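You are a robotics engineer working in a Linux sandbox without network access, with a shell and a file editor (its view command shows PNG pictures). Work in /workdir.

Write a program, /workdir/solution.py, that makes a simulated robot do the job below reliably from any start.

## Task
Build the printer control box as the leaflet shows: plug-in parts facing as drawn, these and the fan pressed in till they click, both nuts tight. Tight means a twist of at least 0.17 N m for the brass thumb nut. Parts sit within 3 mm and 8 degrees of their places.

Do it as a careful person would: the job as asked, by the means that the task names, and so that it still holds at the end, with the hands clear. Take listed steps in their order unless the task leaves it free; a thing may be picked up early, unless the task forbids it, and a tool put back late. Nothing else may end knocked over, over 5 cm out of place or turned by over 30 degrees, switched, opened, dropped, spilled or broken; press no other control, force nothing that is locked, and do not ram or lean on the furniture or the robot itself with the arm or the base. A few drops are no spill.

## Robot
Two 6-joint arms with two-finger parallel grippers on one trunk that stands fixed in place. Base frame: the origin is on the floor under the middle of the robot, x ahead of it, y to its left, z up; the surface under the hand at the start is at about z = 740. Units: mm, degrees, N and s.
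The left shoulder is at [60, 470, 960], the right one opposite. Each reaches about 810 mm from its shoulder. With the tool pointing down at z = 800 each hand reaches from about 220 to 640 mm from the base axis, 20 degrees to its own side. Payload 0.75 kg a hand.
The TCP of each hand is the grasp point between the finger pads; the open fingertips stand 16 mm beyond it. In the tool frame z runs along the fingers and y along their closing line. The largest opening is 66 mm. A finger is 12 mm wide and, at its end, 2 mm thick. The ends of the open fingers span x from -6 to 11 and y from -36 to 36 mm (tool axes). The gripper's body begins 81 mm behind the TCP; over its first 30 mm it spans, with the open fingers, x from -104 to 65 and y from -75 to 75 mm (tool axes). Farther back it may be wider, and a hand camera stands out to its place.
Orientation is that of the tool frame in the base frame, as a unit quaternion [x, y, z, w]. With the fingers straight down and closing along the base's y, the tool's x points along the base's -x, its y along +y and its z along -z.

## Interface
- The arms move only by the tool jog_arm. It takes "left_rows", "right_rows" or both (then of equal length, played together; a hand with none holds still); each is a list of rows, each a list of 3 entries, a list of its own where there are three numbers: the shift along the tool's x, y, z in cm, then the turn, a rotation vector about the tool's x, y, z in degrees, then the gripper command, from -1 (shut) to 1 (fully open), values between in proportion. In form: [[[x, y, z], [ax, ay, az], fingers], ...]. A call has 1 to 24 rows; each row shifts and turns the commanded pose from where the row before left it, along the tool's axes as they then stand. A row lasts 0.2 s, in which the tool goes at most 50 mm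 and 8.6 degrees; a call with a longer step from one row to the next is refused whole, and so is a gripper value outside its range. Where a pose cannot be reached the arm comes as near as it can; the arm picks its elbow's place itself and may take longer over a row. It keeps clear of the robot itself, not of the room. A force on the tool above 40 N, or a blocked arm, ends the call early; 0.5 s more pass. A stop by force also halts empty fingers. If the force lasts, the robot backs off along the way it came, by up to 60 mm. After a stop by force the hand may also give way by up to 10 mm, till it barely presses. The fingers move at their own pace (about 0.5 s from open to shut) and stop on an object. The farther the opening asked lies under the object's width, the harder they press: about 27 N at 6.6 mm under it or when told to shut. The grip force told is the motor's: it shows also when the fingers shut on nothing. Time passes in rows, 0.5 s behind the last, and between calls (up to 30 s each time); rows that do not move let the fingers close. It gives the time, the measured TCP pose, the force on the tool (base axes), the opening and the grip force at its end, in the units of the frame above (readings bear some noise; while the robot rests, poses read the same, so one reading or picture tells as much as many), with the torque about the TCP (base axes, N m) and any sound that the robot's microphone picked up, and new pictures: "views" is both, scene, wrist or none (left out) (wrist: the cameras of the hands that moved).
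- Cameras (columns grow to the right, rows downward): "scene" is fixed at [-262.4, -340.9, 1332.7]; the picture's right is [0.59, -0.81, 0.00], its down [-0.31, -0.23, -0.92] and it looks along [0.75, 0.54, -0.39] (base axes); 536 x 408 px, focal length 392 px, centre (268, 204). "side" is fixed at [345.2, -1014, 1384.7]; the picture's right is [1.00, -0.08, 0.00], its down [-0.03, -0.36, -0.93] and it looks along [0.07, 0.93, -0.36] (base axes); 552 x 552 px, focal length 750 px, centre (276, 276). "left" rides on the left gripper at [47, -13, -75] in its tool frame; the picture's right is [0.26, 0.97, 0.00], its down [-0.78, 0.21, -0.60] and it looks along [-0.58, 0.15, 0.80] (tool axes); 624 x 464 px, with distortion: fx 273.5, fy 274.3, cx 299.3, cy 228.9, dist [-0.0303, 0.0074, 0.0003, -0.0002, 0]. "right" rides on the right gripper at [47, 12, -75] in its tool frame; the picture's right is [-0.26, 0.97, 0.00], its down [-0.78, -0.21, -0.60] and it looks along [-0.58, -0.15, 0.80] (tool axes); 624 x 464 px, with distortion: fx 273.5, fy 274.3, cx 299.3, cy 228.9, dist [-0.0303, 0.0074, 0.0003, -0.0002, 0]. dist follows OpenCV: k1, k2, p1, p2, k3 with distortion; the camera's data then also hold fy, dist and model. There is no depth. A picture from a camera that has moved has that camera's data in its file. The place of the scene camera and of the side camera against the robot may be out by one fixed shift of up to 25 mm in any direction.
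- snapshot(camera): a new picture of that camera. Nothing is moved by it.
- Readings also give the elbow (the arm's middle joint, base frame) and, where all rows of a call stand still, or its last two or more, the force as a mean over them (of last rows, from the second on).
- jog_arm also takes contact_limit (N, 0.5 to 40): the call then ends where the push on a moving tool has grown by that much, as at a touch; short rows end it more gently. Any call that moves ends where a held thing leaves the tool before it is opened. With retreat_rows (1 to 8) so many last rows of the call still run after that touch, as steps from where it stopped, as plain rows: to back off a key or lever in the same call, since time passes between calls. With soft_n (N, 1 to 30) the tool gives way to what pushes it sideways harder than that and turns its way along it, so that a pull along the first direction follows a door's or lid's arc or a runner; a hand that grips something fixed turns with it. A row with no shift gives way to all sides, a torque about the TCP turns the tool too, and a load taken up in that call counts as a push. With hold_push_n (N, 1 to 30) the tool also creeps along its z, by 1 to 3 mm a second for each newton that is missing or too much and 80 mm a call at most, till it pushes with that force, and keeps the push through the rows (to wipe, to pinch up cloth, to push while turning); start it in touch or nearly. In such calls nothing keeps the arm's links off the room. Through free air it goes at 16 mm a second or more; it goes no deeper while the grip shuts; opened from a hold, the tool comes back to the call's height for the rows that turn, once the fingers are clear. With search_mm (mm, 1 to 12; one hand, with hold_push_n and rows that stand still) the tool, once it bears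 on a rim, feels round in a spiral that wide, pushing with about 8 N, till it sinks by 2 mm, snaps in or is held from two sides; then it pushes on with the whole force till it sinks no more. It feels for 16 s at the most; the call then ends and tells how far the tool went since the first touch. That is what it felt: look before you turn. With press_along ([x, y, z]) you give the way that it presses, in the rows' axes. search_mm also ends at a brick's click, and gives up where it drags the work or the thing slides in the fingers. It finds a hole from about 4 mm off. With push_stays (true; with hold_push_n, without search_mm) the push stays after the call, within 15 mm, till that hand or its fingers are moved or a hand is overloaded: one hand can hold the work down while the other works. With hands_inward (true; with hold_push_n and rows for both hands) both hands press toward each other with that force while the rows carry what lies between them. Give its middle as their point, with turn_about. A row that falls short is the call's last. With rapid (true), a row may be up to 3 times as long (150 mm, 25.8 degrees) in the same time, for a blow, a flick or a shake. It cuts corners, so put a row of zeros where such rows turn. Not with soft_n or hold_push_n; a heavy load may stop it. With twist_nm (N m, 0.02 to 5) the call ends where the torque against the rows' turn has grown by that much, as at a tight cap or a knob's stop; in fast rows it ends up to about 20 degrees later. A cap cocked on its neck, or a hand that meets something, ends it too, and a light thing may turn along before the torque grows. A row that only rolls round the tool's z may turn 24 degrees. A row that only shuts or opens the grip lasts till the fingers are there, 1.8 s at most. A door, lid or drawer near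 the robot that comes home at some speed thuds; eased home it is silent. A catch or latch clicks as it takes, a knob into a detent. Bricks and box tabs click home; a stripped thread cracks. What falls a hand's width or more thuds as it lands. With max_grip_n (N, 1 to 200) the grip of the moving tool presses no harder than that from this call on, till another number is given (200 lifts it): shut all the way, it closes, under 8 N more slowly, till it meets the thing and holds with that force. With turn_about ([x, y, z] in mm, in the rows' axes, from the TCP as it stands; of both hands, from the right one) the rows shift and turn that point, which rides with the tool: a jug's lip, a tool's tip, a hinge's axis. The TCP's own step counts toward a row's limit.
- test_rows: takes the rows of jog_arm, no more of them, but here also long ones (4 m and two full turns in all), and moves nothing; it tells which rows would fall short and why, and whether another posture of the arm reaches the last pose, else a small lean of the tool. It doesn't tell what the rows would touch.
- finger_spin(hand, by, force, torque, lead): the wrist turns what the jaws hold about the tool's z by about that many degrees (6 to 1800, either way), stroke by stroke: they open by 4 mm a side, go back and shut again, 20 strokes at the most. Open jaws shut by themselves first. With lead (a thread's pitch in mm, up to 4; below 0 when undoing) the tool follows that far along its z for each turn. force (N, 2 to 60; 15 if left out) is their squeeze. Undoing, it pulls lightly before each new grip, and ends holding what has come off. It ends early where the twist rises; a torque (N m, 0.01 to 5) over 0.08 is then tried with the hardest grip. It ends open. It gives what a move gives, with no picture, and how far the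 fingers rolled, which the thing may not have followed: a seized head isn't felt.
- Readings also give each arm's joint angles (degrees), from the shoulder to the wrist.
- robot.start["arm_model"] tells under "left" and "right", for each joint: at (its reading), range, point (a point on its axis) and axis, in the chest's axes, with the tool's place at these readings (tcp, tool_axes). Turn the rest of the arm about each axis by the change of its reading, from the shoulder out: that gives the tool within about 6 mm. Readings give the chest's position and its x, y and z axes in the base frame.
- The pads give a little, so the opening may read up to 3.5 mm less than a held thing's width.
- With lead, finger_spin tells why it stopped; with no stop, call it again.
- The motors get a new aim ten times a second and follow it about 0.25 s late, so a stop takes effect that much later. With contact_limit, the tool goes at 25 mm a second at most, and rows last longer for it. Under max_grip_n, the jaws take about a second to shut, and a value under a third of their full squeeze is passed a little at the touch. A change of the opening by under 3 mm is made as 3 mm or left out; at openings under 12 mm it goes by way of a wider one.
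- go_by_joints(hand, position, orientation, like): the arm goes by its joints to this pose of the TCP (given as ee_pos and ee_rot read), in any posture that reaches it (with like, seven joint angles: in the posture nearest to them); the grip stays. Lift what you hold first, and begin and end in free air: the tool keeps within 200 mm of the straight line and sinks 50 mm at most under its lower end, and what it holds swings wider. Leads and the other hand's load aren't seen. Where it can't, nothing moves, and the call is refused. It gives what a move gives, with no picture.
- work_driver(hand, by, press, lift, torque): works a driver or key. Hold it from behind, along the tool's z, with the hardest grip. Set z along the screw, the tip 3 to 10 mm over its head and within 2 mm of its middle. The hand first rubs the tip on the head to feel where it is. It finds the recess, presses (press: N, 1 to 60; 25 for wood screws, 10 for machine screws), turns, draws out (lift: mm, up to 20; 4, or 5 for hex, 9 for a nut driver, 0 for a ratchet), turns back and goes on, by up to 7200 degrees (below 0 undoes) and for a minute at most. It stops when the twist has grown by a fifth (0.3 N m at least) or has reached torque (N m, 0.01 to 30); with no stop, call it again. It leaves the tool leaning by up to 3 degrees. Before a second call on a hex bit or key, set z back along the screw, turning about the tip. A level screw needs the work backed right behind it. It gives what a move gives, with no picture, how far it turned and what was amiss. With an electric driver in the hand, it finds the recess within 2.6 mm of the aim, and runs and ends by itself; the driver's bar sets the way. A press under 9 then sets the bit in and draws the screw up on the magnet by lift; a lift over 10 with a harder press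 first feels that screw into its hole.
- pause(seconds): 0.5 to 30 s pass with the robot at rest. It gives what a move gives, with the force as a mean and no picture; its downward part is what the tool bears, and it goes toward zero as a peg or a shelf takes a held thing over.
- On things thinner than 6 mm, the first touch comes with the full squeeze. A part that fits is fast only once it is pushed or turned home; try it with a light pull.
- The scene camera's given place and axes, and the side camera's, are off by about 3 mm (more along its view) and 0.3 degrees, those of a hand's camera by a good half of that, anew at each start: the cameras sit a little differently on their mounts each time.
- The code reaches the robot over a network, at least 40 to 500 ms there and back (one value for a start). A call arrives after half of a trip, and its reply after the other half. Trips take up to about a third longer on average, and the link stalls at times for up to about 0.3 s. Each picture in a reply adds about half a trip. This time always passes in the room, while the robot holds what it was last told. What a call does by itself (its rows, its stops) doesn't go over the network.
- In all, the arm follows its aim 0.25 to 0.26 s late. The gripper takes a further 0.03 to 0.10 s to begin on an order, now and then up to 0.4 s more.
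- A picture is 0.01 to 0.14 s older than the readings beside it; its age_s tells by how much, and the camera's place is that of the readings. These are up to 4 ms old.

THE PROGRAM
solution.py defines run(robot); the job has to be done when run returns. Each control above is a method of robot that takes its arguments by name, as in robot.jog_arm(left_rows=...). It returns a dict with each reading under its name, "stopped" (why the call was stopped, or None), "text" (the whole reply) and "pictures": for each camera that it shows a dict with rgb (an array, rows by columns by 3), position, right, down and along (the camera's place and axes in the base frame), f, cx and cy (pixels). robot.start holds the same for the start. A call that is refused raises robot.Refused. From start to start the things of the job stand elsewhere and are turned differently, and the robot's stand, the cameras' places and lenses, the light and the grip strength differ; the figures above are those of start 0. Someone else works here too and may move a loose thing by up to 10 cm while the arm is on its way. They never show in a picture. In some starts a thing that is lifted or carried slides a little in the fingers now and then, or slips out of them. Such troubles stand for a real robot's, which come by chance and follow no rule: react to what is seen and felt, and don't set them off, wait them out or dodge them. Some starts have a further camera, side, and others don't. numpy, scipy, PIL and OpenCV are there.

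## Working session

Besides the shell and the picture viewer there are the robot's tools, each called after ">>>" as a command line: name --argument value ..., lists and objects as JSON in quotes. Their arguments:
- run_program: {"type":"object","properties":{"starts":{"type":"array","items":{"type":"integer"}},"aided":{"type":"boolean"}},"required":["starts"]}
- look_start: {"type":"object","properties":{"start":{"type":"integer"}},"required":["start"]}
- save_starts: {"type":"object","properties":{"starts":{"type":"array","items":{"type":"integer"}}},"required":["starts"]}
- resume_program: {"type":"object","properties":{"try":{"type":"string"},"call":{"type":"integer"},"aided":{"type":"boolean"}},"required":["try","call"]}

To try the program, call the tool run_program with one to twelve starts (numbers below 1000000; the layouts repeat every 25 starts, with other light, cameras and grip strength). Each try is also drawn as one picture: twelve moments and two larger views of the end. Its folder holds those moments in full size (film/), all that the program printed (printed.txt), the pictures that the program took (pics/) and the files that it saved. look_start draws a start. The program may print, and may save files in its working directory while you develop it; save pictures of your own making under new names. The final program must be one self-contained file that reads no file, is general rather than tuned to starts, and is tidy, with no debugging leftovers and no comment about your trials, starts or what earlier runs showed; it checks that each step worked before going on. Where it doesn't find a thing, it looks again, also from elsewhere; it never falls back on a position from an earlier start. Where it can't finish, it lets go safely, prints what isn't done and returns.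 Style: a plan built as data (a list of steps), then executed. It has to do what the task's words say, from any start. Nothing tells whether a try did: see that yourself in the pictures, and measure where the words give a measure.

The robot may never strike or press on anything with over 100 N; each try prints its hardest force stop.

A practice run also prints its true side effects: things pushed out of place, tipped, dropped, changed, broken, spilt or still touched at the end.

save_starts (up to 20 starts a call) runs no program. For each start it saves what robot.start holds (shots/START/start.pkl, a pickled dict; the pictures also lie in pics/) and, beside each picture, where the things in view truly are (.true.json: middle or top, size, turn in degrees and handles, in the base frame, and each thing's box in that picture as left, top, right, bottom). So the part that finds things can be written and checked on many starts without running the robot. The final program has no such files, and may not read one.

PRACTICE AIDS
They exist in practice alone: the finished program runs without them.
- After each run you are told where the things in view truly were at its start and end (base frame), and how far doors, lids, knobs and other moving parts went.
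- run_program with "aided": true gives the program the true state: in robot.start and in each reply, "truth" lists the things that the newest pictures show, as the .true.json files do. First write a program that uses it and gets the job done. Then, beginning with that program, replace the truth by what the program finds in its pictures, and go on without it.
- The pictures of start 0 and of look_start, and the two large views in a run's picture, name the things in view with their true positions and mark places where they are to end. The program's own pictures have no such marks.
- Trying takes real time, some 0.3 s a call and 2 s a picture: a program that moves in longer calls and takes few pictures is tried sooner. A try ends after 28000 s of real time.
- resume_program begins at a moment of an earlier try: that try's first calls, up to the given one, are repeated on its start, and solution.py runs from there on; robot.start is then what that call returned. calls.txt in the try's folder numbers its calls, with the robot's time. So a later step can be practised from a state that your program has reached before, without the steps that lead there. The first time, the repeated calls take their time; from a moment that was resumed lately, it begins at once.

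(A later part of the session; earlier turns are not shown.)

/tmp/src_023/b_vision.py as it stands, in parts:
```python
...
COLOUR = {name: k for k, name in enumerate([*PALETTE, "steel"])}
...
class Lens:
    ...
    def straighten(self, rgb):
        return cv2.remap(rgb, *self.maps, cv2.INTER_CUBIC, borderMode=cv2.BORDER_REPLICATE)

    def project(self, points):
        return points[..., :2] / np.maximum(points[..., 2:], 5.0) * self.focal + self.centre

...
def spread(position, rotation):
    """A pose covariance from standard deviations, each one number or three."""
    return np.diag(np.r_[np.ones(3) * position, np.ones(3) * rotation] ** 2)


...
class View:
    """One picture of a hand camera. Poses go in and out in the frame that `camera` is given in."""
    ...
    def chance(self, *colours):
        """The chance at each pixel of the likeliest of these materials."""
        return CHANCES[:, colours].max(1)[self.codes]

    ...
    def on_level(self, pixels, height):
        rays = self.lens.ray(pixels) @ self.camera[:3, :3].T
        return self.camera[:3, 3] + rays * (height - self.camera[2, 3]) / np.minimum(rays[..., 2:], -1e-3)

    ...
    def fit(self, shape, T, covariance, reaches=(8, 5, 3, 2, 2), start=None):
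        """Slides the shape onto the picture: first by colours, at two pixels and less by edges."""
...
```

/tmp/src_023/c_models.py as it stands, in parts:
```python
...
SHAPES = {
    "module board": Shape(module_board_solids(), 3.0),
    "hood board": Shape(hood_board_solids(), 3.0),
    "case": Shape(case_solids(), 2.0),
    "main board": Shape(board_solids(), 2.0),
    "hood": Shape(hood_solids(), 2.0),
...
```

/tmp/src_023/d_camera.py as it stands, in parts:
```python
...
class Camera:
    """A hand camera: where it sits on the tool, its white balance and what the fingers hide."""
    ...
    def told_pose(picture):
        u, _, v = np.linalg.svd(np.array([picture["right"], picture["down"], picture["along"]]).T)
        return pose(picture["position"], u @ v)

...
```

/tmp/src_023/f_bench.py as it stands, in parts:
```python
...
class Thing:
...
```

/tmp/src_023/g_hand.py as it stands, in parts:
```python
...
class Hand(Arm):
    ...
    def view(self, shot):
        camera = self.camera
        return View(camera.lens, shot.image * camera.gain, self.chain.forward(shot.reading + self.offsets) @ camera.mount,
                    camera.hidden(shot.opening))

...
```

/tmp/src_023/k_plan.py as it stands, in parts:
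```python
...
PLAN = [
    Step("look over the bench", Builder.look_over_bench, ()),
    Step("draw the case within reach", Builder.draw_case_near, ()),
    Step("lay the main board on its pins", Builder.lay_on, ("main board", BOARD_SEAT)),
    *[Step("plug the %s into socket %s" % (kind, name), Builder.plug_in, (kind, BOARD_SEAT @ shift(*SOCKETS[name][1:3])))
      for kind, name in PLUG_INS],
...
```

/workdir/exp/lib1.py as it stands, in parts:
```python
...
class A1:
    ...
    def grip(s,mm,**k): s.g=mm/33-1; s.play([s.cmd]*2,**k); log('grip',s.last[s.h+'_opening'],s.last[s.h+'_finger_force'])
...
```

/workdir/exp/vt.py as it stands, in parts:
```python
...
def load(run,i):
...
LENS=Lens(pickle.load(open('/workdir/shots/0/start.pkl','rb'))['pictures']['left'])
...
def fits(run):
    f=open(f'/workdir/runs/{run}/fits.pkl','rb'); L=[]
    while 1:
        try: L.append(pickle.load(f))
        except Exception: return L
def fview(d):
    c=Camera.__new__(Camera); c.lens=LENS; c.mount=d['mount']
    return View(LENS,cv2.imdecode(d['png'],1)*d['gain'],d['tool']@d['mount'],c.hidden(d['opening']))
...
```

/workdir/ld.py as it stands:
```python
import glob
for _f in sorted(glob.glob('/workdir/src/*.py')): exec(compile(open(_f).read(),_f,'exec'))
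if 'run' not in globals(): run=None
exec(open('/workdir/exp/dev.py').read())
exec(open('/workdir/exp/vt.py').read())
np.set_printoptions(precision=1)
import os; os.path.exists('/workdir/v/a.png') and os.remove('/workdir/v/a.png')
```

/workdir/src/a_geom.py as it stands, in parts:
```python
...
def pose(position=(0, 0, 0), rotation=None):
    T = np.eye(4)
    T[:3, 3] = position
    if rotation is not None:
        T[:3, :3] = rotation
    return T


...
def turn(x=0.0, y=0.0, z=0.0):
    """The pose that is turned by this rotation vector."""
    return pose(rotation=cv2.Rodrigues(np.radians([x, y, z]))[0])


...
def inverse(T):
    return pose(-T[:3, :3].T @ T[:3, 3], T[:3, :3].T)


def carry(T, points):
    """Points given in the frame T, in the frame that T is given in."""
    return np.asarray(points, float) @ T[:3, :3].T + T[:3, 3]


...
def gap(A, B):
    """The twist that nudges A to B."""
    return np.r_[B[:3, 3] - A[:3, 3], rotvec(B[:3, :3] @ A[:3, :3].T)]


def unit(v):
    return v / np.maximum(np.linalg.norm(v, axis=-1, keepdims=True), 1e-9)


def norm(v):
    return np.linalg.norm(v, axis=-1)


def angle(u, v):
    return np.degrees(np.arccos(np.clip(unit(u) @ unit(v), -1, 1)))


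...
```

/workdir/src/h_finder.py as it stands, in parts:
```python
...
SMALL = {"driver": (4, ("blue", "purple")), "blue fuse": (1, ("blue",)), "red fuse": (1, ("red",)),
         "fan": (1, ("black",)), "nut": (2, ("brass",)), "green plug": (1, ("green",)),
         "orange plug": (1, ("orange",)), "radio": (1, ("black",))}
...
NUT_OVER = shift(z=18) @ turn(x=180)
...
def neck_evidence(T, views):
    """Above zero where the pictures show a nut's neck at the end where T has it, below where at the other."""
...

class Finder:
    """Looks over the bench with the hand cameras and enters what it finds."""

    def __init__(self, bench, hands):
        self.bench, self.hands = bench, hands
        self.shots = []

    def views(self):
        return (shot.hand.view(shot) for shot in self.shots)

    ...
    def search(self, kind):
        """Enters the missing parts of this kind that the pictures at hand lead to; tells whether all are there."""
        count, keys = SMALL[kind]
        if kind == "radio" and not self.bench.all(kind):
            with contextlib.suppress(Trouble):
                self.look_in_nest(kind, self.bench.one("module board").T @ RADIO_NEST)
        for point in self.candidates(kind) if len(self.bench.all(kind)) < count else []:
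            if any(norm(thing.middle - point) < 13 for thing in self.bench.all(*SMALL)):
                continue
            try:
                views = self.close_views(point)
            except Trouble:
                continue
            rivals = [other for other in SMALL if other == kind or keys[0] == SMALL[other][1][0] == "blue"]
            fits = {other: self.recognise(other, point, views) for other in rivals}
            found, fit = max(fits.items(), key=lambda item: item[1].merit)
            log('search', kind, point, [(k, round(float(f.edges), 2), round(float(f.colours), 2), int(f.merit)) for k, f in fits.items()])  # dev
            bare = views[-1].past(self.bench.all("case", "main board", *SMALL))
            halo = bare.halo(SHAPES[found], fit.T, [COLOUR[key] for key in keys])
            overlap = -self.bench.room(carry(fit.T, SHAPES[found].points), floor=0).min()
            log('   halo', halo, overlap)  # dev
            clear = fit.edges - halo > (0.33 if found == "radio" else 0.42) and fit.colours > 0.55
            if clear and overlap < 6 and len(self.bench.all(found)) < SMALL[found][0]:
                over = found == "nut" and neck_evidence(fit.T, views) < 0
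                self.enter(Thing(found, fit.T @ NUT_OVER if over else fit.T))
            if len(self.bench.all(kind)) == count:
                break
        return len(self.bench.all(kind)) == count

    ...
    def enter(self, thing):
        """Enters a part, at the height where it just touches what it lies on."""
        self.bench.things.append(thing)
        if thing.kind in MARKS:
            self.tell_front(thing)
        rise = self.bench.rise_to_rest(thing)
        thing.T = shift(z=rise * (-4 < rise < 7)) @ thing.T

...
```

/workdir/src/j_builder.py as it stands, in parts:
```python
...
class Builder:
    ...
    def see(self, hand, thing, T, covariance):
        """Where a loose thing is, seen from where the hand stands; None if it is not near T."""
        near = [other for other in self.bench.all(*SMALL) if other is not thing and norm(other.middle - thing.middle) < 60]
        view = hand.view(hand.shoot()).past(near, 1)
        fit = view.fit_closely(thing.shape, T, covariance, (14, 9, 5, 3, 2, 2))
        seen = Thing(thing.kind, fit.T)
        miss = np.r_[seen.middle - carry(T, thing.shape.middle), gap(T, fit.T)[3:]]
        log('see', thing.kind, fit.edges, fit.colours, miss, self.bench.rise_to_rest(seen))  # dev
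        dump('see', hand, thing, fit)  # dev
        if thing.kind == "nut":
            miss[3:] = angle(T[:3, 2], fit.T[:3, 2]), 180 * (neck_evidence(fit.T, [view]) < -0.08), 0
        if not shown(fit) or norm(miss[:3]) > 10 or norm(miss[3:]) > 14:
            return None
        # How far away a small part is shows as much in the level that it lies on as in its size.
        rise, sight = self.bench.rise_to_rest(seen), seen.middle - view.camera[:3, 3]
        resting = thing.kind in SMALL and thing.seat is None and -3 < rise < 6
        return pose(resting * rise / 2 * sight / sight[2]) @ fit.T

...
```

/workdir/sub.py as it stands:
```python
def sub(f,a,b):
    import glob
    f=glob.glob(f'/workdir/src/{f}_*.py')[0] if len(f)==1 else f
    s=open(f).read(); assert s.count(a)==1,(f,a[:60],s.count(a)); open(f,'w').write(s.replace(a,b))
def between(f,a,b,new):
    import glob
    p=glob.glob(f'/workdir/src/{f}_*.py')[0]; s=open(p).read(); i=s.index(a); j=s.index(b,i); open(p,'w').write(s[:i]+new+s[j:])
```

>>> run_program --starts '[26,28,30,32,33,34,35,50,52,54]'

```text
start 26: the program ran to its end; ended at 1942 s after 1478 calls; force stops 0; side effects: none; picture: runs/023_start26/film.png
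truly, at the start (base frame, mm): main board middle [548.0, 258.0, 766.0], turned -95.0 degrees; case hood middle [528.0, -155.0, 769.0], turned -85.0 degrees; motor driver middle [507.0, 378.0, 756.0], turned -113.0 degrees; motor driver middle [369.0, 386.0, 751.0], turned -178.0 degrees; motor driver middle [385.0, 327.0, 756.0], turned -135.0 degrees; motor driver middle [364.0, 218.0, 750.0], turned -163.0 degrees; red blade fuse middle [462.0, 246.0, 751.0], turned -147.0 degrees; green terminal plug middle [423.0, -99.0, 758.0], turned -89.0 degrees; orange terminal plug middle [480.0, -283.0, 754.0], turned 79.0 degrees; radio module middle [417.0, 213.0, 762.0], turned -90.0 degrees; case fan middle [425.0, -197.0, 758.0], turned -89.0 degrees; brass thumb nut middle [425.0, -252.0, 755.0], turned -89.0 degrees; brass thumb nut middle [527.0, -280.0, 755.0], turned 3.0 degrees; module board middle [478.0, 315.0, 748.0], turned -90.0 degrees; hood board middle [491.0, -193.0, 747.0], turned -89.0 degrees; control case middle [508.0, 60.0, 769.0], turned -90.0 degrees
truly, at the end (base frame, mm): main board middle [500.0, 53.0, 763.0], turned -89.0 degrees; case hood middle [501.0, 54.0, 778.0], turned -89.0 degrees; motor driver middle [532.0, 40.0, 765.0], turned -89.0 degrees; motor driver middle [533.0, 12.0, 765.0], turned -90.0 degrees; motor driver middle [532.0, 68.0, 765.0], turned -89.0 degrees; motor driver middle [531.0, 96.0, 765.0], turned -89.0 degrees; green terminal plug middle [466.0, 45.0, 765.0], turned -87.0 degrees; orange terminal plug middle [467.0, 11.0, 765.0], turned -88.0 degrees; case fan middle [501.0, 54.0, 799.0], turned -89.0 degrees; brass thumb nut middle [499.0, 136.0, 796.0], turned 140.0 degrees; brass thumb nut middle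 [502.0, -30.0, 796.0], turned -129.0 degrees; module board middle [478.0, 315.0, 748.0], turned -90.0 degrees; hood board middle [489.0, -193.0, 747.0], turned -89.0 degrees
The control box is built.

start 28: the program ran to its end; ended at 2548 s after 1858 calls; force stops 0; side effects: none; picture: runs/023_start28/film.png
truly, at the start (base frame, mm): main board middle [574.0, 355.0, 767.0], turned 91.0 degrees; case hood middle [564.0, -195.0, 769.0], turned -90.0 degrees; motor driver middle [413.0, 379.0, 750.0], turned 158.0 degrees; motor driver middle [496.0, 360.0, 756.0], turned 167.0 degrees; motor driver middle [497.0, 181.0, 751.0], turned 161.0 degrees; motor driver middle [581.0, 252.0, 756.0], turned -21.0 degrees; red blade fuse middle [516.0, 257.0, 751.0], turned -48.0 degrees; blue blade fuse middle [484.0, 396.0, 751.0], turned 172.0 degrees; green terminal plug middle [430.0, -74.0, 754.0], turned 15.0 degrees; orange terminal plug middle [484.0, -144.0, 754.0], turned 150.0 degrees; radio module middle [467.0, 213.0, 762.0], turned -90.0 degrees; case fan middle [418.0, -291.0, 755.0], turned 94.0 degrees; brass thumb nut middle [596.0, -61.0, 749.0], turned -87.0 degrees; brass thumb nut middle [429.0, -141.0, 755.0], turned -142.0 degrees; hood board middle [528.0, -195.0, 747.0], turned -90.0 degrees; control case middle [558.0, 60.0, 769.0], turned -90.0 degrees
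truly, at the end (base frame, mm): main board middle [551.0, 53.0, 763.0], turned -91.0 degrees; case hood middle [551.0, 54.0, 778.0], turned -91.0 degrees; motor driver middle [582.0, 10.0, 765.0], turned -92.0 degrees; motor driver middle [582.0, 38.0, 765.0], turned -91.0 degrees; motor driver middle [584.0, 94.0, 765.0], turned -91.0 degrees; motor driver middle [583.0, 66.0, 765.0], turned -91.0 degrees; red blade fuse middle [521.0, 109.0, 764.0], turned -96.0 degrees; blue blade fuse middle [519.0, 78.0, 764.0], turned 88.0 degrees; green terminal plug middle [516.0, 46.0, 765.0], turned -92.0 degrees; orange terminal plug middle [516.0, 12.0, 765.0], turned -92.0 degrees; radio module middle [551.0, 98.0, 768.0], turned -92.0 degrees; case fan middle [551.0, 54.0, 799.0], turned -1.0 degrees; brass thumb nut middle [548.0, -30.0, 796.0], turned -63.0 degrees; brass thumb nut middle [553.0, 136.0, 796.0], turned 109.0 degrees; module board middle [529.0, 315.0, 748.0], turned -90.0 degrees; hood board middle [529.0, -194.0, 747.0], turned -90.0 degrees
Trying again to plug the red fuse into socket 10A, as the red fuse did not click.
Trying again to plug the red fuse into socket 10A, as the red fuse did not click.
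The control box is built.

start 30: the program ran to its end; ended at 2677 s after 1804 calls; force stops 0; side effects: none; picture: runs/023_start30/film.png
truly, at the start (base frame, mm): main board middle [598.0, 312.0, 767.0], turned -84.0 degrees; case hood middle [564.0, -195.0, 769.0], turned -90.0 degrees; motor driver middle [413.0, 317.0, 749.0], turned -121.0 degrees; motor driver middle [558.0, 418.0, 756.0], turned -44.0 degrees; motor driver middle [422.0, 177.0, 748.0], turned -89.0 degrees; motor driver middle [430.0, 419.0, 756.0], turned 37.0 degrees; red blade fuse middle [502.0, 411.0, 751.0], turned -62.0 degrees; blue blade fuse middle [449.0, 292.0, 751.0], turned 15.0 degrees; green terminal plug middle [432.0, -94.0, 754.0], turned 147.0 degrees; orange terminal plug middle [475.0, -71.0, 754.0], turned 91.0 degrees; radio module middle [467.0, 213.0, 762.0], turned -90.0 degrees; case fan middle [422.0, -155.0, 756.0], turned -97.0 degrees; brass thumb nut middle [421.0, -237.0, 751.0], turned -81.0 degrees; brass thumb nut middle [462.0, -299.0, 755.0], turned -90.0 degrees; module board middle [528.0, 315.0, 748.0], turned -90.0 degrees; control case middle [558.0, 60.0, 769.0], turned -90.0 degrees
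truly, at the end (base frame, mm): main board middle [550.0, 51.0, 763.0], turned -91.0 degrees; case hood middle [550.0, 52.0, 778.0], turned -91.0 degrees; motor driver middle [582.0, 65.0, 765.0], turned -91.0 degrees; green terminal plug middle [516.0, 44.0, 765.0], turned -91.0 degrees; orange terminal plug middle [515.0, 10.0, 765.0], turned -91.0 degrees; case fan middle [550.0, 52.0, 799.0], turned 179.0 degrees; brass thumb nut middle [548.0, -32.0, 796.0], turned -77.0 degrees; brass thumb nut middle [551.0, 134.0, 796.0], turned 78.0 degrees; module board middle [531.0, 314.0, 748.0], turned -90.0 degrees; hood board middle [528.0, -195.0, 747.0], turned -90.0 degrees
Trying again to plug the red fuse into socket 10A, as the red fuse lay askew in the fingers.
The control box is built.

start 32: the program ran to its end; ended at 2331 s after 1702 calls; force stops 0; side effects: none; picture: runs/023_start32/film.png
truly, at the start (base frame, mm): main board middle [523.0, 305.0, 767.0], turned -92.0 degrees; case hood middle [535.0, -189.0, 769.0], turned -87.0 degrees; motor driver middle [427.0, 408.0, 758.0], turned -92.0 degrees; motor driver middle [387.0, 300.0, 756.0], turned -160.0 degrees; motor driver middle [373.0, 343.0, 749.0], turned 175.0 degrees; motor driver middle [450.0, 359.0, 756.0], turned -4.0 degrees; red blade fuse middle [467.0, 217.0, 751.0], turned 73.0 degrees; blue blade fuse middle [390.0, 225.0, 751.0], turned 71.0 degrees; green terminal plug middle [419.0, -70.0, 754.0], turned 166.0 degrees; orange terminal plug middle [372.0, -86.0, 746.0], turned 91.0 degrees; radio module middle [418.0, 208.0, 762.0], turned -92.0 degrees; case fan middle [390.0, -194.0, 756.0], turned 59.0 degrees; brass thumb nut middle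 [436.0, -252.0, 755.0], turned -87.0 degrees; brass thumb nut middle [438.0, -298.0, 755.0], turned -87.0 degrees; module board middle [483.0, 307.0, 748.0], turned -92.0 degrees; control case middle [508.0, 60.0, 769.0], turned -90.0 degrees
truly, at the end (base frame, mm): main board middle [500.0, 53.0, 763.0], turned -90.0 degrees; case hood middle [500.0, 54.0, 778.0], turned -91.0 degrees; motor driver middle [532.0, 95.0, 765.0], turned -91.0 degrees; motor driver middle [532.0, 39.0, 765.0], turned -91.0 degrees; motor driver middle [532.0, 67.0, 765.0], turned -90.0 degrees; motor driver middle [531.0, 11.0, 765.0], turned -92.0 degrees; red blade fuse middle [468.0, 101.0, 764.0], turned -90.0 degrees; blue blade fuse middle [468.0, 77.0, 764.0], turned -91.0 degrees; green terminal plug middle [466.0, 45.0, 766.0], turned -91.0 degrees; orange terminal plug middle [465.0, 11.0, 765.0], turned -90.0 degrees; radio module middle [500.0, 98.0, 769.0], turned -90.0 degrees; case fan middle [500.0, 54.0, 799.0], turned -1.0 degrees; brass thumb nut middle [500.0, 136.0, 796.0], turned 153.0 degrees; brass thumb nut middle [499.0, -30.0, 796.0], turned 96.0 degrees; module board middle [483.0, 307.0, 748.0], turned -92.0 degrees; hood board middle [498.0, -191.0, 747.0], turned -87.0 degrees
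Trying again to lay the main board on its pins, as the left arm was stopped on its way.
Trying again to lay the main board on its pins, as the main board slipped out of the fingers.
The control box is built.

start 33: the program ran to its end; ended at 2905 s after 1795 calls; force stops 0; side effects: none; picture: runs/023_start33/film.png
truly, at the start (base frame, mm): main board middle [539.0, 322.0, 767.0], turned -95.0 degrees; case hood middle [537.0, -198.0, 769.0], turned -91.0 degrees; motor driver middle [407.0, 355.0, 756.0], turned 60.0 degrees; motor driver middle [456.0, 335.0, 756.0], turned -5.0 degrees; motor driver middle [453.0, 182.0, 748.0], turned 55.0 degrees; motor driver middle [409.0, 406.0, 756.0], turned -113.0 degrees; red blade fuse middle [475.0, 403.0, 751.0], turned -30.0 degrees; blue blade fuse middle [397.0, 313.0, 751.0], turned 175.0 degrees; green terminal plug middle [451.0, -128.0, 754.0], turned -58.0 degrees; orange terminal plug middle [446.0, -295.0, 754.0], turned 43.0 degrees; radio module middle [431.0, 229.0, 762.0], turned -95.0 degrees; case fan middle [408.0, -204.0, 758.0], turned 2.0 degrees; brass thumb nut middle [408.0, -263.0, 755.0], turned 57.0 degrees; brass thumb nut middle [372.0, -135.0, 747.0], turned -151.0 degrees; module board middle [499.0, 326.0, 748.0], turned -95.0 degrees; control case middle [508.0, 60.0, 769.0], turned -90.0 degrees
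truly, at the end (base frame, mm): main board middle [500.0, 54.0, 763.0], turned -91.0 degrees; case hood middle [501.0, 54.0, 778.0], turned -92.0 degrees; green terminal plug middle [466.0, 47.0, 765.0], turned -91.0 degrees; case fan middle [501.0, 54.0, 799.0], turned -92.0 degrees; brass thumb nut middle [498.0, -30.0, 796.0], turned 154.0 degrees; brass thumb nut middle [502.0, 136.0, 796.0], turned 110.0 degrees; module board middle [500.0, 326.0, 748.0], turned -95.0 degrees; hood board middle [501.0, -199.0, 747.0], turned -91.0 degrees
Trying again to plug the red fuse into socket 10A, as the left hand met something on its way.
Trying again to plug the blue fuse into socket 15A, as the blue fuse lay askew in the fingers.
The control box is built.

start 34: the program ran to its end; ended at 2323 s after 1826 calls; force stops 0; side effects: none; picture: runs/023_start34/film.png
truly, at the start (base frame, mm): main board middle [535.0, 442.0, 764.0], turned 116.0 degrees; case hood middle [514.0, -145.0, 769.0], turned -90.0 degrees; motor driver middle [489.0, 228.0, 748.0], turned -133.0 degrees; motor driver middle [385.0, 278.0, 756.0], turned 139.0 degrees; motor driver middle [444.0, 329.0, 756.0], turned 170.0 degrees; motor driver middle [395.0, 465.0, 756.0], turned -11.0 degrees; red blade fuse middle [443.0, 263.0, 751.0], turned 46.0 degrees; blue blade fuse middle [486.0, 274.0, 751.0], turned 58.0 degrees; green terminal plug middle [437.0, -56.0, 754.0], turned -86.0 degrees; orange terminal plug middle [399.0, -188.0, 754.0], turned 134.0 degrees; radio module middle [417.0, 263.0, 762.0], turned -90.0 degrees; case fan middle [367.0, -135.0, 755.0], turned -16.0 degrees; brass thumb nut middle [459.0, -11.0, 750.0], turned -72.0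 degrees; hood board middle [478.0, -145.0, 747.0], turned -90.0 degrees; control case middle [508.0, 110.0, 769.0], turned -90.0 degrees; module board middle [478.0, 365.0, 748.0], turned -90.0 degrees
truly, at the end (base frame, mm): main board middle [500.0, 105.0, 763.0], turned -90.0 degrees; case hood middle [501.0, 105.0, 778.0], turned -90.0 degrees; motor driver middle [533.0, 147.0, 765.0], turned -90.0 degrees; motor driver middle [533.0, 119.0, 765.0], turned -90.0 degrees; motor driver middle [532.0, 91.0, 765.0], turned -90.0 degrees; motor driver middle [532.0, 63.0, 765.0], turned -91.0 degrees; red blade fuse middle [469.0, 153.0, 764.0], turned -90.0 degrees; blue blade fuse middle [469.0, 129.0, 764.0], turned -90.0 degrees; green terminal plug middle [466.0, 97.0, 765.0], turned -90.0 degrees; orange terminal plug middle [466.0, 63.0, 765.0], turned -90.0 degrees; radio module middle [500.0, 150.0, 769.0], turned -90.0 degrees; case fan middle [501.0, 105.0, 799.0], turned -90.0 degrees; brass thumb nut middle [500.0, 22.0, 796.0], turned 1.0 degrees; brass thumb nut middle [501.0, 188.0, 796.0], turned -102.0 degrees; module board middle [480.0, 365.0, 748.0], turned -90.0 degrees; hood board middle [478.0, -145.0, 747.0], turned -90.0 degrees
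Trying again to plug the driver into socket X, as the driver was not in its socket.
The control box is built.

start 35: the program ran to its end; ended at 2312 s after 1742 calls; force stops 0; side effects: none; picture: runs/023_start35/film.png
truly, at the start (base frame, mm): main board middle [482.0, 299.0, 767.0], turned -89.0 degrees; case hood middle [492.0, -205.0, 769.0], turned -90.0 degrees; motor driver middle [381.0, 398.0, 758.0], turned -89.0 degrees; motor driver middle [388.0, 250.0, 756.0], turned -49.0 degrees; motor driver middle [482.0, 200.0, 756.0], turned -91.0 degrees; motor driver middle [448.0, 419.0, 756.0], turned -44.0 degrees; red blade fuse middle [351.0, 225.0, 751.0], turned 3.0 degrees; blue blade fuse middle [443.0, 196.0, 751.0], turned 67.0 degrees; green terminal plug middle [413.0, -62.0, 746.0], turned -4.0 degrees; orange terminal plug middle [341.0, -129.0, 746.0], turned 160.0 degrees; radio module middle [382.0, 197.0, 762.0], turned -89.0 degrees; case fan middle [390.0, -207.0, 758.0], turned -90.0 degrees; brass thumb nut middle [390.0, -262.0, 755.0], turned -90.0 degrees; brass thumb nut middle [437.0, -327.0, 755.0], turned 32.0 degrees; module board middle [442.0, 299.0, 748.0], turned -89.0 degrees; control case middle [458.0, 60.0, 769.0], turned -90.0 degrees
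truly, at the end (base frame, mm): main board middle [453.0, 57.0, 763.0], turned -90.0 degrees; case hood middle [453.0, 57.0, 778.0], turned 90.0 degrees; motor driver middle [485.0, 98.0, 765.0], turned -90.0 degrees; motor driver middle [485.0, 42.0, 765.0], turned -90.0 degrees; motor driver middle [485.0, 70.0, 765.0], turned -90.0 degrees; motor driver middle [484.0, 14.0, 765.0], turned -90.0 degrees; red blade fuse middle [421.0, 105.0, 764.0], turned -90.0 degrees; blue blade fuse middle [421.0, 81.0, 764.0], turned -91.0 degrees; green terminal plug middle [419.0, 49.0, 765.0], turned -90.0 degrees; orange terminal plug middle [418.0, 15.0, 765.0], turned -90.0 degrees; radio module middle [452.0, 102.0, 769.0], turned -90.0 degrees; case fan middle [453.0, 57.0, 799.0], turned -90.0 degrees; brass thumb nut middle [453.0, 140.0, 796.0], turned 50.0 degrees; brass thumb nut middle [452.0, -26.0, 796.0], turned -130.0 degrees; module board middle [440.0, 299.0, 748.0], turned -89.0 degrees; hood board middle [456.0, -205.0, 747.0], turned -90.0 degrees
Trying again to plug the radio into socket RADIO, as the radio was not gripped.
Trying again to plug the radio into socket RADIO, as the radio was not where it had been.
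Trying again to plug the radio into socket RADIO, as the radio was not gripped.
Trying again to plug the radio into socket RADIO, as the radio was not gripped.
Trying again to plug the radio into socket RADIO, as the radio was not gripped.
Trying again to plug the radio into socket RADIO, as the radio was not where it had been.
The control box is built.

start 50: the program ran to its end; ended at 3709 s after 2908 calls; force stops 0; side effects: none; picture: runs/023_start50/film.png
truly, at the start (base frame, mm): main board middle [474.0, 407.0, 767.0], turned -100.0 degrees; case hood middle [473.0, -165.0, 769.0], turned -109.0 degrees; motor driver middle [432.0, 511.0, 756.0], turned -63.0 degrees; motor driver middle [377.0, 510.0, 756.0], turned -111.0 degrees; motor driver middle [323.0, 507.0, 750.0], turned -168.0 degrees; motor driver middle [431.0, 299.0, 756.0], turned -3.0 degrees; red blade fuse middle [394.0, 324.0, 751.0], turned -92.0 degrees; blue blade fuse middle [324.0, 449.0, 743.0], turned -165.0 degrees; green terminal plug middle [481.0, 25.0, 754.0], turned 69.0 degrees; orange terminal plug middle [450.0, 2.0, 754.0], turned -110.0 degrees; radio module middle [357.0, 324.0, 762.0], turned -100.0 degrees; case fan middle [362.0, -82.0, 758.0], turned -95.0 degrees; brass thumb nut middle [357.0, -137.0, 755.0], turned -95.0 degrees; brass thumb nut middle [352.0, -183.0, 755.0], turned -95.0 degrees; hood board middle [428.0, -85.0, 747.0], turned -95.0 degrees; module board middle [435.0, 414.0, 748.0], turned -100.0 degrees
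truly, at the end (base frame, mm): main board middle [454.0, 156.0, 763.0], turned -90.0 degrees; case hood middle [454.0, 157.0, 778.0], turned -90.0 degrees; green terminal plug middle [420.0, 148.0, 765.0], turned -91.0 degrees; case fan middle [454.0, 157.0, 799.0], turned 180.0 degrees; brass thumb nut middle [454.0, 239.0, 796.0], turned -72.0 degrees; brass thumb nut middle [454.0, 73.0, 796.0], turned 172.0 degrees; module board middle [435.0, 414.0, 748.0], turned -100.0 degrees; control case middle [454.0, 156.0, 769.0], turned -90.0 degrees; hood board middle [427.0, -86.0, 747.0], turned -95.0 degrees
Trying again to plug the red fuse into socket 10A, as the red fuse did not go in.
Trying again to plug the red fuse into socket 10A, as the red fuse did not go in.
Trying again to plug the red fuse into socket 10A, as the red fuse did not go in.
Trying again to plug the red fuse into socket 10A, as the red fuse did not go in.
Trying again to plug the red fuse into socket 10A, as the red fuse did not go in.
Trying again to plug the red fuse into socket 10A, as the red fuse was not in its socket.
The control box is built.

start 52: the program ran to its end; ended at 2220 s after 1663 calls; force stops 0; side effects: none; picture: runs/023_start52/film.png
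truly, at the start (base frame, mm): main board middle [575.0, 394.0, 766.0], turned -140.0 degrees; case hood middle [588.0, -201.0, 769.0], turned -97.0 degrees; motor driver middle [527.0, 232.0, 756.0], turned 4.0 degrees; motor driver middle [578.0, 235.0, 756.0], turned -123.0 degrees; motor driver middle [437.0, 184.0, 748.0], turned -115.0 degrees; motor driver middle [428.0, 301.0, 756.0], turned 115.0 degrees; red blade fuse middle [584.0, 200.0, 747.0], turned -73.0 degrees; blue blade fuse middle [420.0, 227.0, 751.0], turned -143.0 degrees; green terminal plug middle [421.0, -249.0, 746.0], turned 79.0 degrees; orange terminal plug middle [471.0, -73.0, 754.0], turned -177.0 degrees; radio module middle [456.0, 225.0, 762.0], turned -87.0 degrees; case fan middle [487.0, -191.0, 758.0], turned -97.0 degrees; brass thumb nut middle [480.0, -246.0, 755.0], turned -97.0 degrees; brass thumb nut middle [474.0, -291.0, 755.0], turned -97.0 degrees; module board middle [512.0, 330.0, 748.0], turned -87.0 degrees; control case middle [558.0, 60.0, 769.0], turned -90.0 degrees
truly, at the end (base frame, mm): main board middle [550.0, 53.0, 763.0], turned -91.0 degrees; case hood middle [550.0, 54.0, 778.0], turned -91.0 degrees; motor driver middle [582.0, 67.0, 765.0], turned -90.0 degrees; motor driver middle [582.0, 11.0, 765.0], turned -91.0 degrees; motor driver middle [583.0, 95.0, 765.0], turned -91.0 degrees; motor driver middle [582.0, 39.0, 765.0], turned -91.0 degrees; red blade fuse middle [519.0, 102.0, 764.0], turned -90.0 degrees; blue blade fuse middle [518.0, 78.0, 764.0], turned -90.0 degrees; green terminal plug middle [516.0, 46.0, 765.0], turned -91.0 degrees; orange terminal plug middle [516.0, 12.0, 765.0], turned -89.0 degrees; radio module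 middle [550.0, 98.0, 768.0], turned -91.0 degrees; case fan middle [550.0, 54.0, 799.0], turned -91.0 degrees; brass thumb nut middle [551.0, 137.0, 796.0], turned 93.0 degrees; brass thumb nut middle [550.0, -29.0, 796.0], turned 138.0 degrees; module board middle [512.0, 330.0, 748.0], turned -87.0 degrees; hood board middle [553.0, -197.0, 747.0], turned -97.0 degrees
Trying again to put the hood on, as the hood was not where it had been.
The control box is built.

start 54: the program ran to its end; ended at 2821 s after 1654 calls; force stops 0; side effects: none; picture: runs/023_start54/film.png
truly, at the start (base frame, mm): main board middle [490.0, 388.0, 767.0], turned -81.0 degrees; case hood middle [474.0, -156.0, 769.0], turned -98.0 degrees; motor driver middle [345.0, 436.0, 756.0], turned 127.0 degrees; motor driver middle [365.0, 323.0, 756.0], turned -157.0 degrees; motor driver middle [387.0, 405.0, 758.0], turned -81.0 degrees; motor driver middle [329.0, 373.0, 749.0], turned 168.0 degrees; red blade fuse middle [353.0, 266.0, 743.0], turned -86.0 degrees; blue blade fuse middle [419.0, 350.0, 751.0], turned 108.0 degrees; green terminal plug middle [397.0, -10.0, 750.0], turned -138.0 degrees; orange terminal plug middle [327.0, -102.0, 746.0], turned 175.0 degrees; radio module middle [407.0, 272.0, 762.0], turned -81.0 degrees; case fan middle [357.0, -152.0, 758.0], turned -104.0 degrees; brass thumb nut middle [365.0, -200.0, 755.0], turned -98.0 degrees; brass thumb nut middle [366.0, -90.0, 755.0], turned -110.0 degrees; hood board middle [439.0, -151.0, 747.0], turned -98.0 degrees; module board middle [451.0, 382.0, 748.0], turned -81.0 degrees
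truly, at the end (base frame, mm): main board middle [451.0, 106.0, 763.0], turned -90.0 degrees; case hood middle [451.0, 106.0, 778.0], turned 90.0 degrees; case fan middle [451.0, 106.0, 799.0], turned 0.0 degrees; brass thumb nut middle [451.0, 23.0, 796.0], turned 110.0 degrees; brass thumb nut middle [451.0, 189.0, 796.0], turned 165.0 degrees; module board middle [451.0, 382.0, 748.0], turned -81.0 degrees; hood board middle [439.0, -151.0, 747.0], turned -98.0 degrees; control case middle [451.0, 106.0, 769.0], turned -90.0 degrees
The control box is built.
```

```bash
cd /workdir
ls runs/023_start28 | head; sed -n '900,903p' runs/023_start28/calls.txt | cut -c1-300; ls runs/023_start28/pics | wc -l; ls runs/023_start28/pics | sed -n '200,204p'; du -sh runs; df -h /workdir | tail -1; cat pv.py
```

```text
calls.txt
film
film.png
pics
printed.txt
solution.py
900 1234.6 s go_by_joints
901 1235.9 s jog_arm
902 1237.3 s jog_arm
903 1238.7 s jog_arm
558
148_left.png
1497_left.json
1497_left.png
1508_left.json
1508_left.png
5.8G	runs
/dev/vda        252G  7.3G   74G   9% /
# pv.py cols scale run:n,n ... : raw pictures (scale<1: whole picture, else the middle)
exec(open('/workdir/ld.py').read())
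s=float(sys.argv[2])
show([pic(a.split(':')[0],int(n),np.s_[:,:] if s<1 else np.s_[20:300,130:480],s) for a in sys.argv[3:] for n in a.split(':')[1].split(',')],int(sys.argv[1]))
```

```bash
cd /workdir && export OMP_NUM_THREADS=1; ls runs/023_start50/pics | grep png | sed 's/_.*//' | sort -n | awk '$1>640 && $1<900' | tr '\n' ' '; echo; ls runs/023_start28/pics | grep png | sed 's/_.*//' | sort -n | awk '$1>740 && $1<1050' | tr '\n' ' '
```

```text
654 674 678 685 688 691 712 716 723 726 730 740 744 748 758 761 765 775 778 781 790 793 796 806 809 813 823 826 830 840 843 848 862 865 867 871 880 885 889 894 
745 750 758 761 764 784 790 800 804 818 822 827 836 839 853 857 862 870 873 886 891 896 905 909 912 920 923 926 946 974 978 981 1011 1015 1018 1046 
```

```bash
cd /workdir && export OMP_NUM_THREADS=1; python3 pv.py 4 1 023_start50:716,723,726,730,740,748,765,781 023_start28:896,905,909,912,920,923,926,974
```

```text
Traceback (most recent call last):
  File "/workdir/pv.py", line 4, in <module>
    show([pic(a.split(':')[0],int(n),np.s_[:,:] if s<1 else np.s_[20:300,130:480],s) for a in sys.argv[3:] for n in a.split(':')[1].split(',')],int(sys.argv[1]))
          ~~~^^^^^^^^^^^^^^^^^^^^^^^^^^^^^^^^^^^^^^^^^^^^^^^^^^^^^^^^^^^^^^^^^^^^^^^
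  File "<string>", line 206, in pic
  File "<string>", line 202, in picmap
  File "<string>", line 120, in calls
FileNotFoundError: [Errno 2] No such file or directory: '/workdir/runs/023_start50/calls.pkl'
```

```bash
cd /workdir && cat > rv.py <<'E'
# rv.py cols scale run:n,n ... : raw pictures by file number (scale<1: whole picture, else the middle)
import sys,glob,cv2,numpy as np
s=float(sys.argv[2]); c=int(sys.argv[1]); L=[]
for a in sys.argv[3:]:
    r,ns=a.split(':')
    for n in ns.split(','):
        im=cv2.imread(glob.glob(f'/workdir/runs/{r}/pics/{int(n):03d}_*.png')[0]); im=im if s<1 else im[60:300,170:450]
        im=cv2.resize(im,None,fx=s,fy=s,interpolation=cv2.INTER_AREA if s<1 else cv2.INTER_CUBIC); cv2.putText(im,r[9:]+':'+n,(2,12),0,.45,(0,255,255),1); L.append(im)
L+=[L[0]*0]*(-len(L)%c)
cv2.imwrite('/workdir/v/a.png',np.vstack([np.hstack(L[i:i+c]) for i in range(0,len(L),c)]))
E
python3 rv.py 4 1.1 023_start50:716,723,726,730,740,748,765,781 023_start28:896,905,909,912,920,923,926,974
```

```text
(no output)
```

View /workdir/v/a.png

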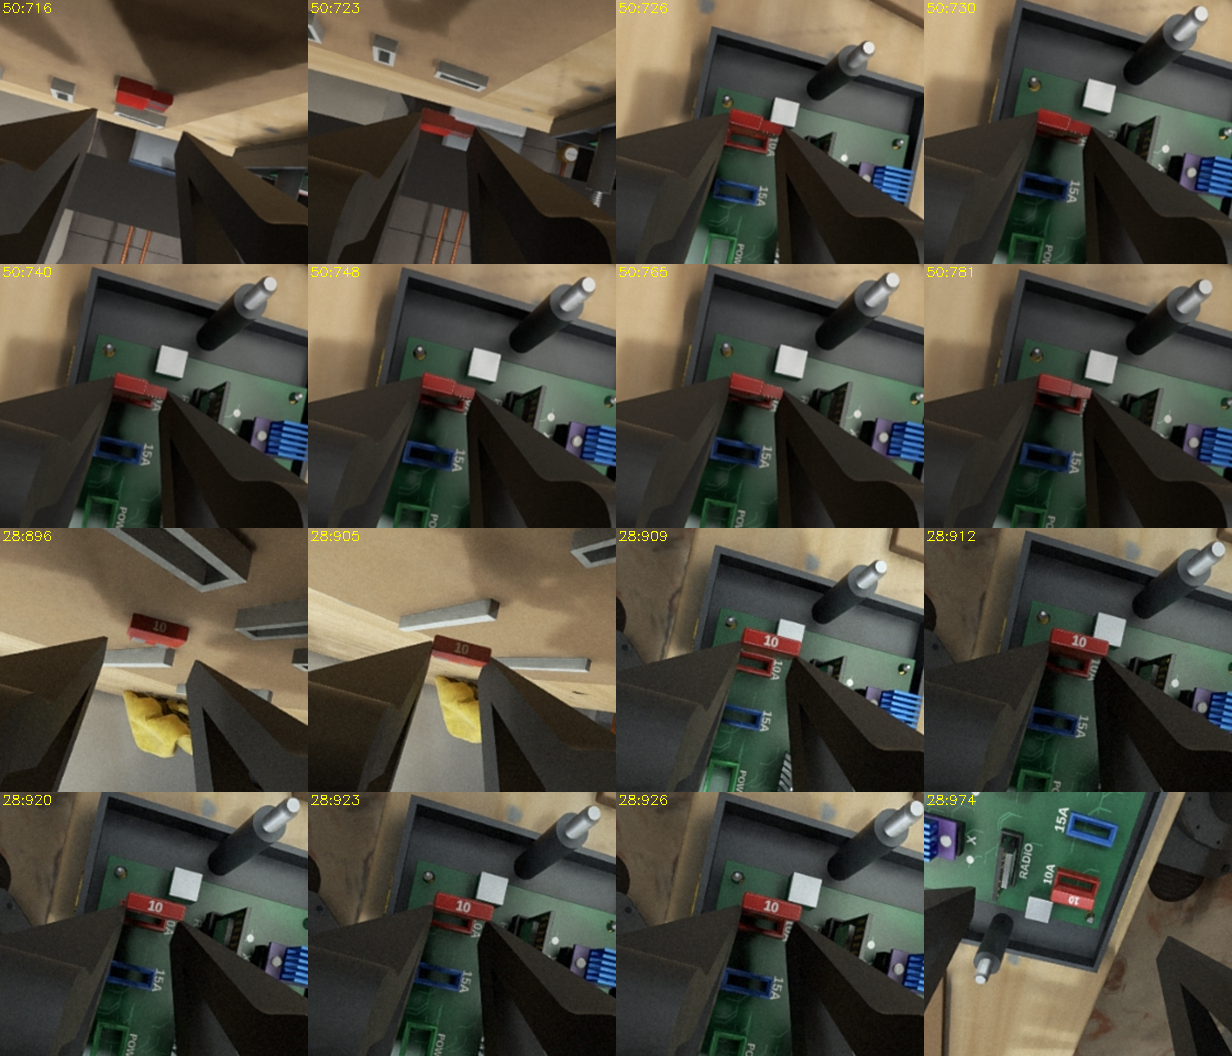

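```bash
cd /workdir
export OMP_NUM_THREADS=1; cat > exp/m32.py <<'E'
exec(open('/workdir/ld.py').read())
import json
run='023_start50'; P=np.array([394,324,751.]); L=[]
for j in sorted(glob.glob(f'runs/{run}/pics/*_left.json'),key=lambda s:int(s.split('/')[-1].split('_')[0])):
    n=int(j.split('/')[-1].split('_')[0])
    if n>715: break
    p=json.load(open(j)); C=Camera.told_pose(p); q=carry(inverse(C),P); uv=LENS.project(q)
    if norm(q)<200 and 50<uv[0]<570 and 50<uv[1]<330:
        im=cv2.imread(j[:-4]+'png'); u,v=uv.astype(int); c=cv2.resize(im[v-45:v+45,u-45:u+45],None,fx=2.2,fy=2.2,interpolation=cv2.INTER_CUBIC); cv2.putText(c,str(n),(2,12),0,.45,(0,255,255),1); L.append(c)
L=L[:6]+L[-6:]; L+=[L[0]*0]*(-len(L)%6)
cv2.imwrite('v/a.png',np.vstack([np.hstack(L[i:i+6]) for i in range(0,len(L),6)]))
E
python3 exp/m32.py
```

```text
(no output)
```

View /workdir/v/a.png

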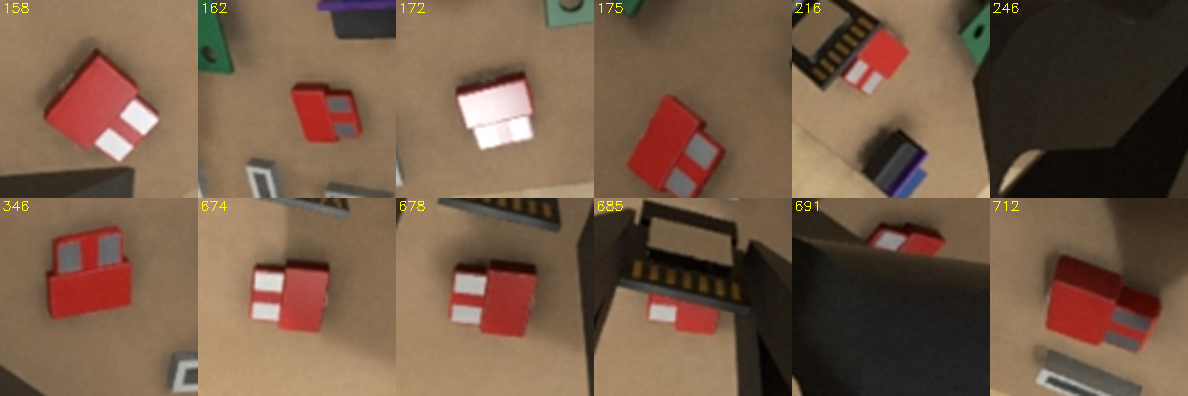

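```bash
cd /workdir && export OMP_NUM_THREADS=1; cat > exp/m33.py <<'E'
exec(open('/workdir/ld.py').read())
import collections,json
R=collections.defaultdict(list)
def rivals(v,sh,T):
    axis=np.eye(3)[sh.half.argmin()]
    F=[v.fit(sh,T@pose(sh.middle)@turn(*(a*axis))@pose(-sh.middle),spread(1.5,3),(5,3,2,2)) for a in (0,90,180,270)]
    return np.array([f.edges+f.colours for f in F])
for d in sorted(glob.glob('/workdir/runs/02[12]_start*')):
    run=d.split('/')[-1]
    if not os.path.exists(d+'/fits.pkl'): continue
    LENS=Lens(pickle.load(open(d+"/start.pkl","rb"))["pictures"]["left"])
    for f in fits(run):
        if f['tag']=='see' and f['kind'] in ('red fuse','blue fuse','green plug','driver','orange plug','radio') and f['edges']>.36:
            s=rivals(fview(f),SHAPES[f['kind']],f['T']); R[f['kind']].append((round(s[0]-s[1:].max(),2),run[2:3]+':'+run[9:],f['n']))
for k,L in R.items(): L.sort(); print(k,len(L),'median',L[len(L)//2][0],' '.join(f'{a}({b}#{c})' for a,b,c in L[:6]))
for n in (712,716):
    j=f'runs/023_start50/pics/{n}_left.json'; p=json.load(open(j)); p['rgb']=cv2.imread(j[:-4]+'png')[...,::-1].copy(); L=Lens(p); im=L.straighten(p['rgb']); v=View(L,im,Camera.told_pose(p),np.zeros(im.shape[:2],bool))
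    sh=SHAPES['red fuse']; r,c=np.nonzero(v.chance(COLOUR['red'])>.8); P=v.on_level(np.array([np.median(c),np.median(r)]),751)
    best=max((v.fit(sh,pose(P+k*unit(P-v.camera[:3,3]))@turn(z=y)@turn(y=90)@pose(-sh.middle),spread(5,8),(10,6,4,3,2,2)) for y in range(0,360,30) for k in(-15,0,15)),key=lambda f:f.edges+f.colours)
    print(n,rivals(v,sh,best.T).round(2).tolist())
E
python3 exp/m33.py
```

```text
driver 393 median 0.78 0.33000001311302185(1:1#504) 0.3499999940395355(1:0#641) 0.3799999952316284(2:3#383) 0.4099999964237213(1:1#310) 0.4399999976158142(1:4#574) 0.46000000834465027(2:3#637)
radio 32 median 0.08 -0.15000000596046448(2:10#661) -0.10999999940395355(2:10#665) -0.10000000149011612(1:9#754) -0.009999999776482582(2:6#678) -0.0(2:8#668) 0.0(2:8#673)
red fuse 74 median 0.43 -0.6200000047683716(2:25#662) -0.6100000143051147(2:25#635) -0.6100000143051147(2:25#671) -0.5699999928474426(2:25#639) -0.5199999809265137(2:25#666) 0.23000000417232513(2:29#668)
green plug 94 median 0.26 -0.029999999329447746(2:6#883) 0.0(2:10#950) -0.0(2:8#994) 0.029999999329447746(1:2#1120) 0.029999999329447746(2:25#928) 0.03999999910593033(1:0#1005)
orange plug 110 median 0.47 0.1599999964237213(2:10#1095) 0.18000000715255737(2:36#1185) 0.23000000417232513(1:11#1149) 0.25(2:36#1211) 0.25999999046325684(1:0#1207) 0.25999999046325684(1:11#1181)
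blue fuse 138 median 0.41 -0.2199999988079071(2:27#877) -0.09000000357627869(2:27#1152) -0.05999999865889549(2:27#1052) -0.05000000074505806(2:27#913) -0.029999999329447746(2:27#949) -0.019999999552965164(2:5#788)
712 [1.7599999904632568, 1.3799999952316284, 1.1399999856948853, 1.159999966621399]
716 [1.7400000095367432, 1.4700000286102295, 1.2899999618530273, 1.2000000476837158]
```

```bash
cd /workdir; cat > /tmp/e5.py <<'E'
exec(open('/workdir/sub.py').read())
sub('h','''class Finder:
''','''def likeliest_turn(shape, T, views):
    """T, unless the pictures plainly show the part turned by some quarters about its thinnest axis."""
    axis = np.eye(3)[shape.half.argmin()]
    turns = [T @ pose(shape.middle) @ turn(*by * axis) @ pose(-shape.middle) for by in range(0, 360, 90)]
    fits = [[view.fit(shape, one, spread(1.5, 3), (5, 3, 2, 2)) for view in views] for one in turns]
    return turns[np.argmax([sum(fit.edges + fit.colours for fit in row) + 0.2 * (row is fits[0]) for row in fits])]


class Finder:
''')
sub('h',"self.enter(Thing(found, fit.T @ NUT_OVER if over else fit.T))","self.enter(Thing(found, fit.T @ NUT_OVER if over else likeliest_turn(SHAPES[found], fit.T, views)))")
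sub('j',"""        if thing.kind == "nut":
            miss[3:] = angle(T[:3, 2], fit.T[:3, 2]), 180 * (neck_evidence(fit.T, [view]) < -0.08), 0
""","""        if thing.kind == "nut":
            miss[3:] = angle(T[:3, 2], fit.T[:3, 2]), 180 * (neck_evidence(fit.T, [view]) < -0.08), 0
        elif thing.kind in SMALL:
            miss[3:] = gap(T, likeliest_turn(thing.shape, fit.T, [view]))[3:]
""")
E
python3 /tmp/e5.py; ls runs/023_start35/pics | grep png | sed 's/_.*//' | sort -n | awk '$1>560 && $1<860' | tr '\n' ' '
```

```text
563 570 574 577 592 595 599 623 651 657 670 674 678 681 684 687 690 695 700 704 709 717 721 732 737 741 749 753 767 771 774 777 780 783 787 790 794 798 812 818 824 837 841 845 856 
```

```bash
cd /workdir && python3 rv.py 5 0.85 023_start35:670,674,700,704,717,721,732,749,753,767,794,798,812,818,837
```

```text
(no output)
```

```bash
cd /workdir && python3 rv.py 5 1.0 023_start35:670,674,700,704,717,721,732,749,753,767,794,798,812,818,837
```

```text
(no output)
```

View /workdir/v/a.png

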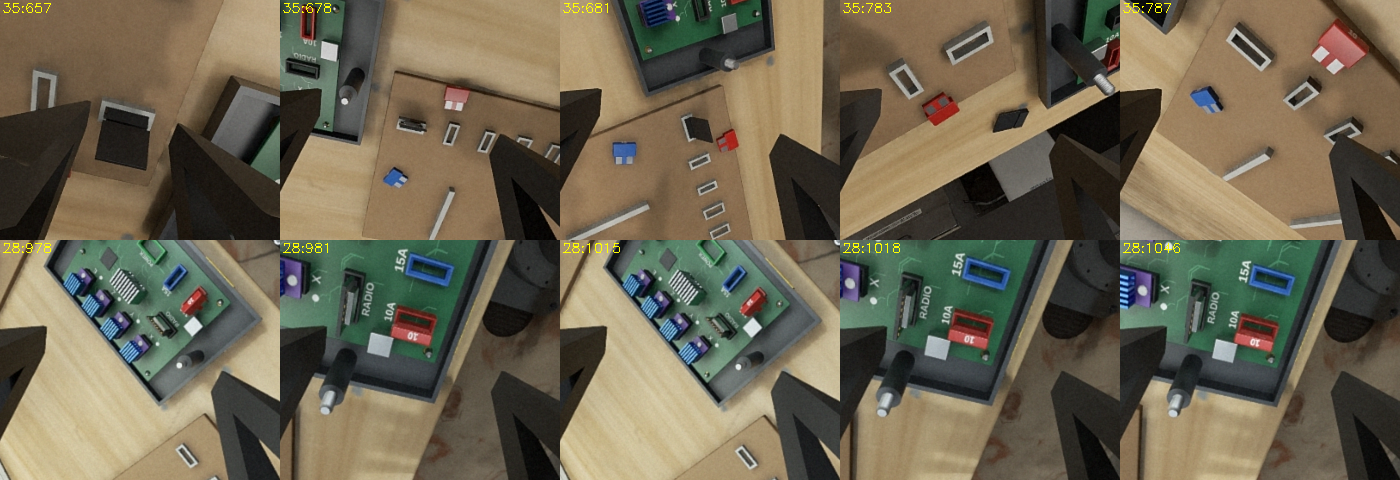

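```bash
cd /workdir; python3 rv.py 5 1.0 023_start35:657,678,681,783,787 023_start28:978,981,1015,1018,1046
```

```text
(no output)
```

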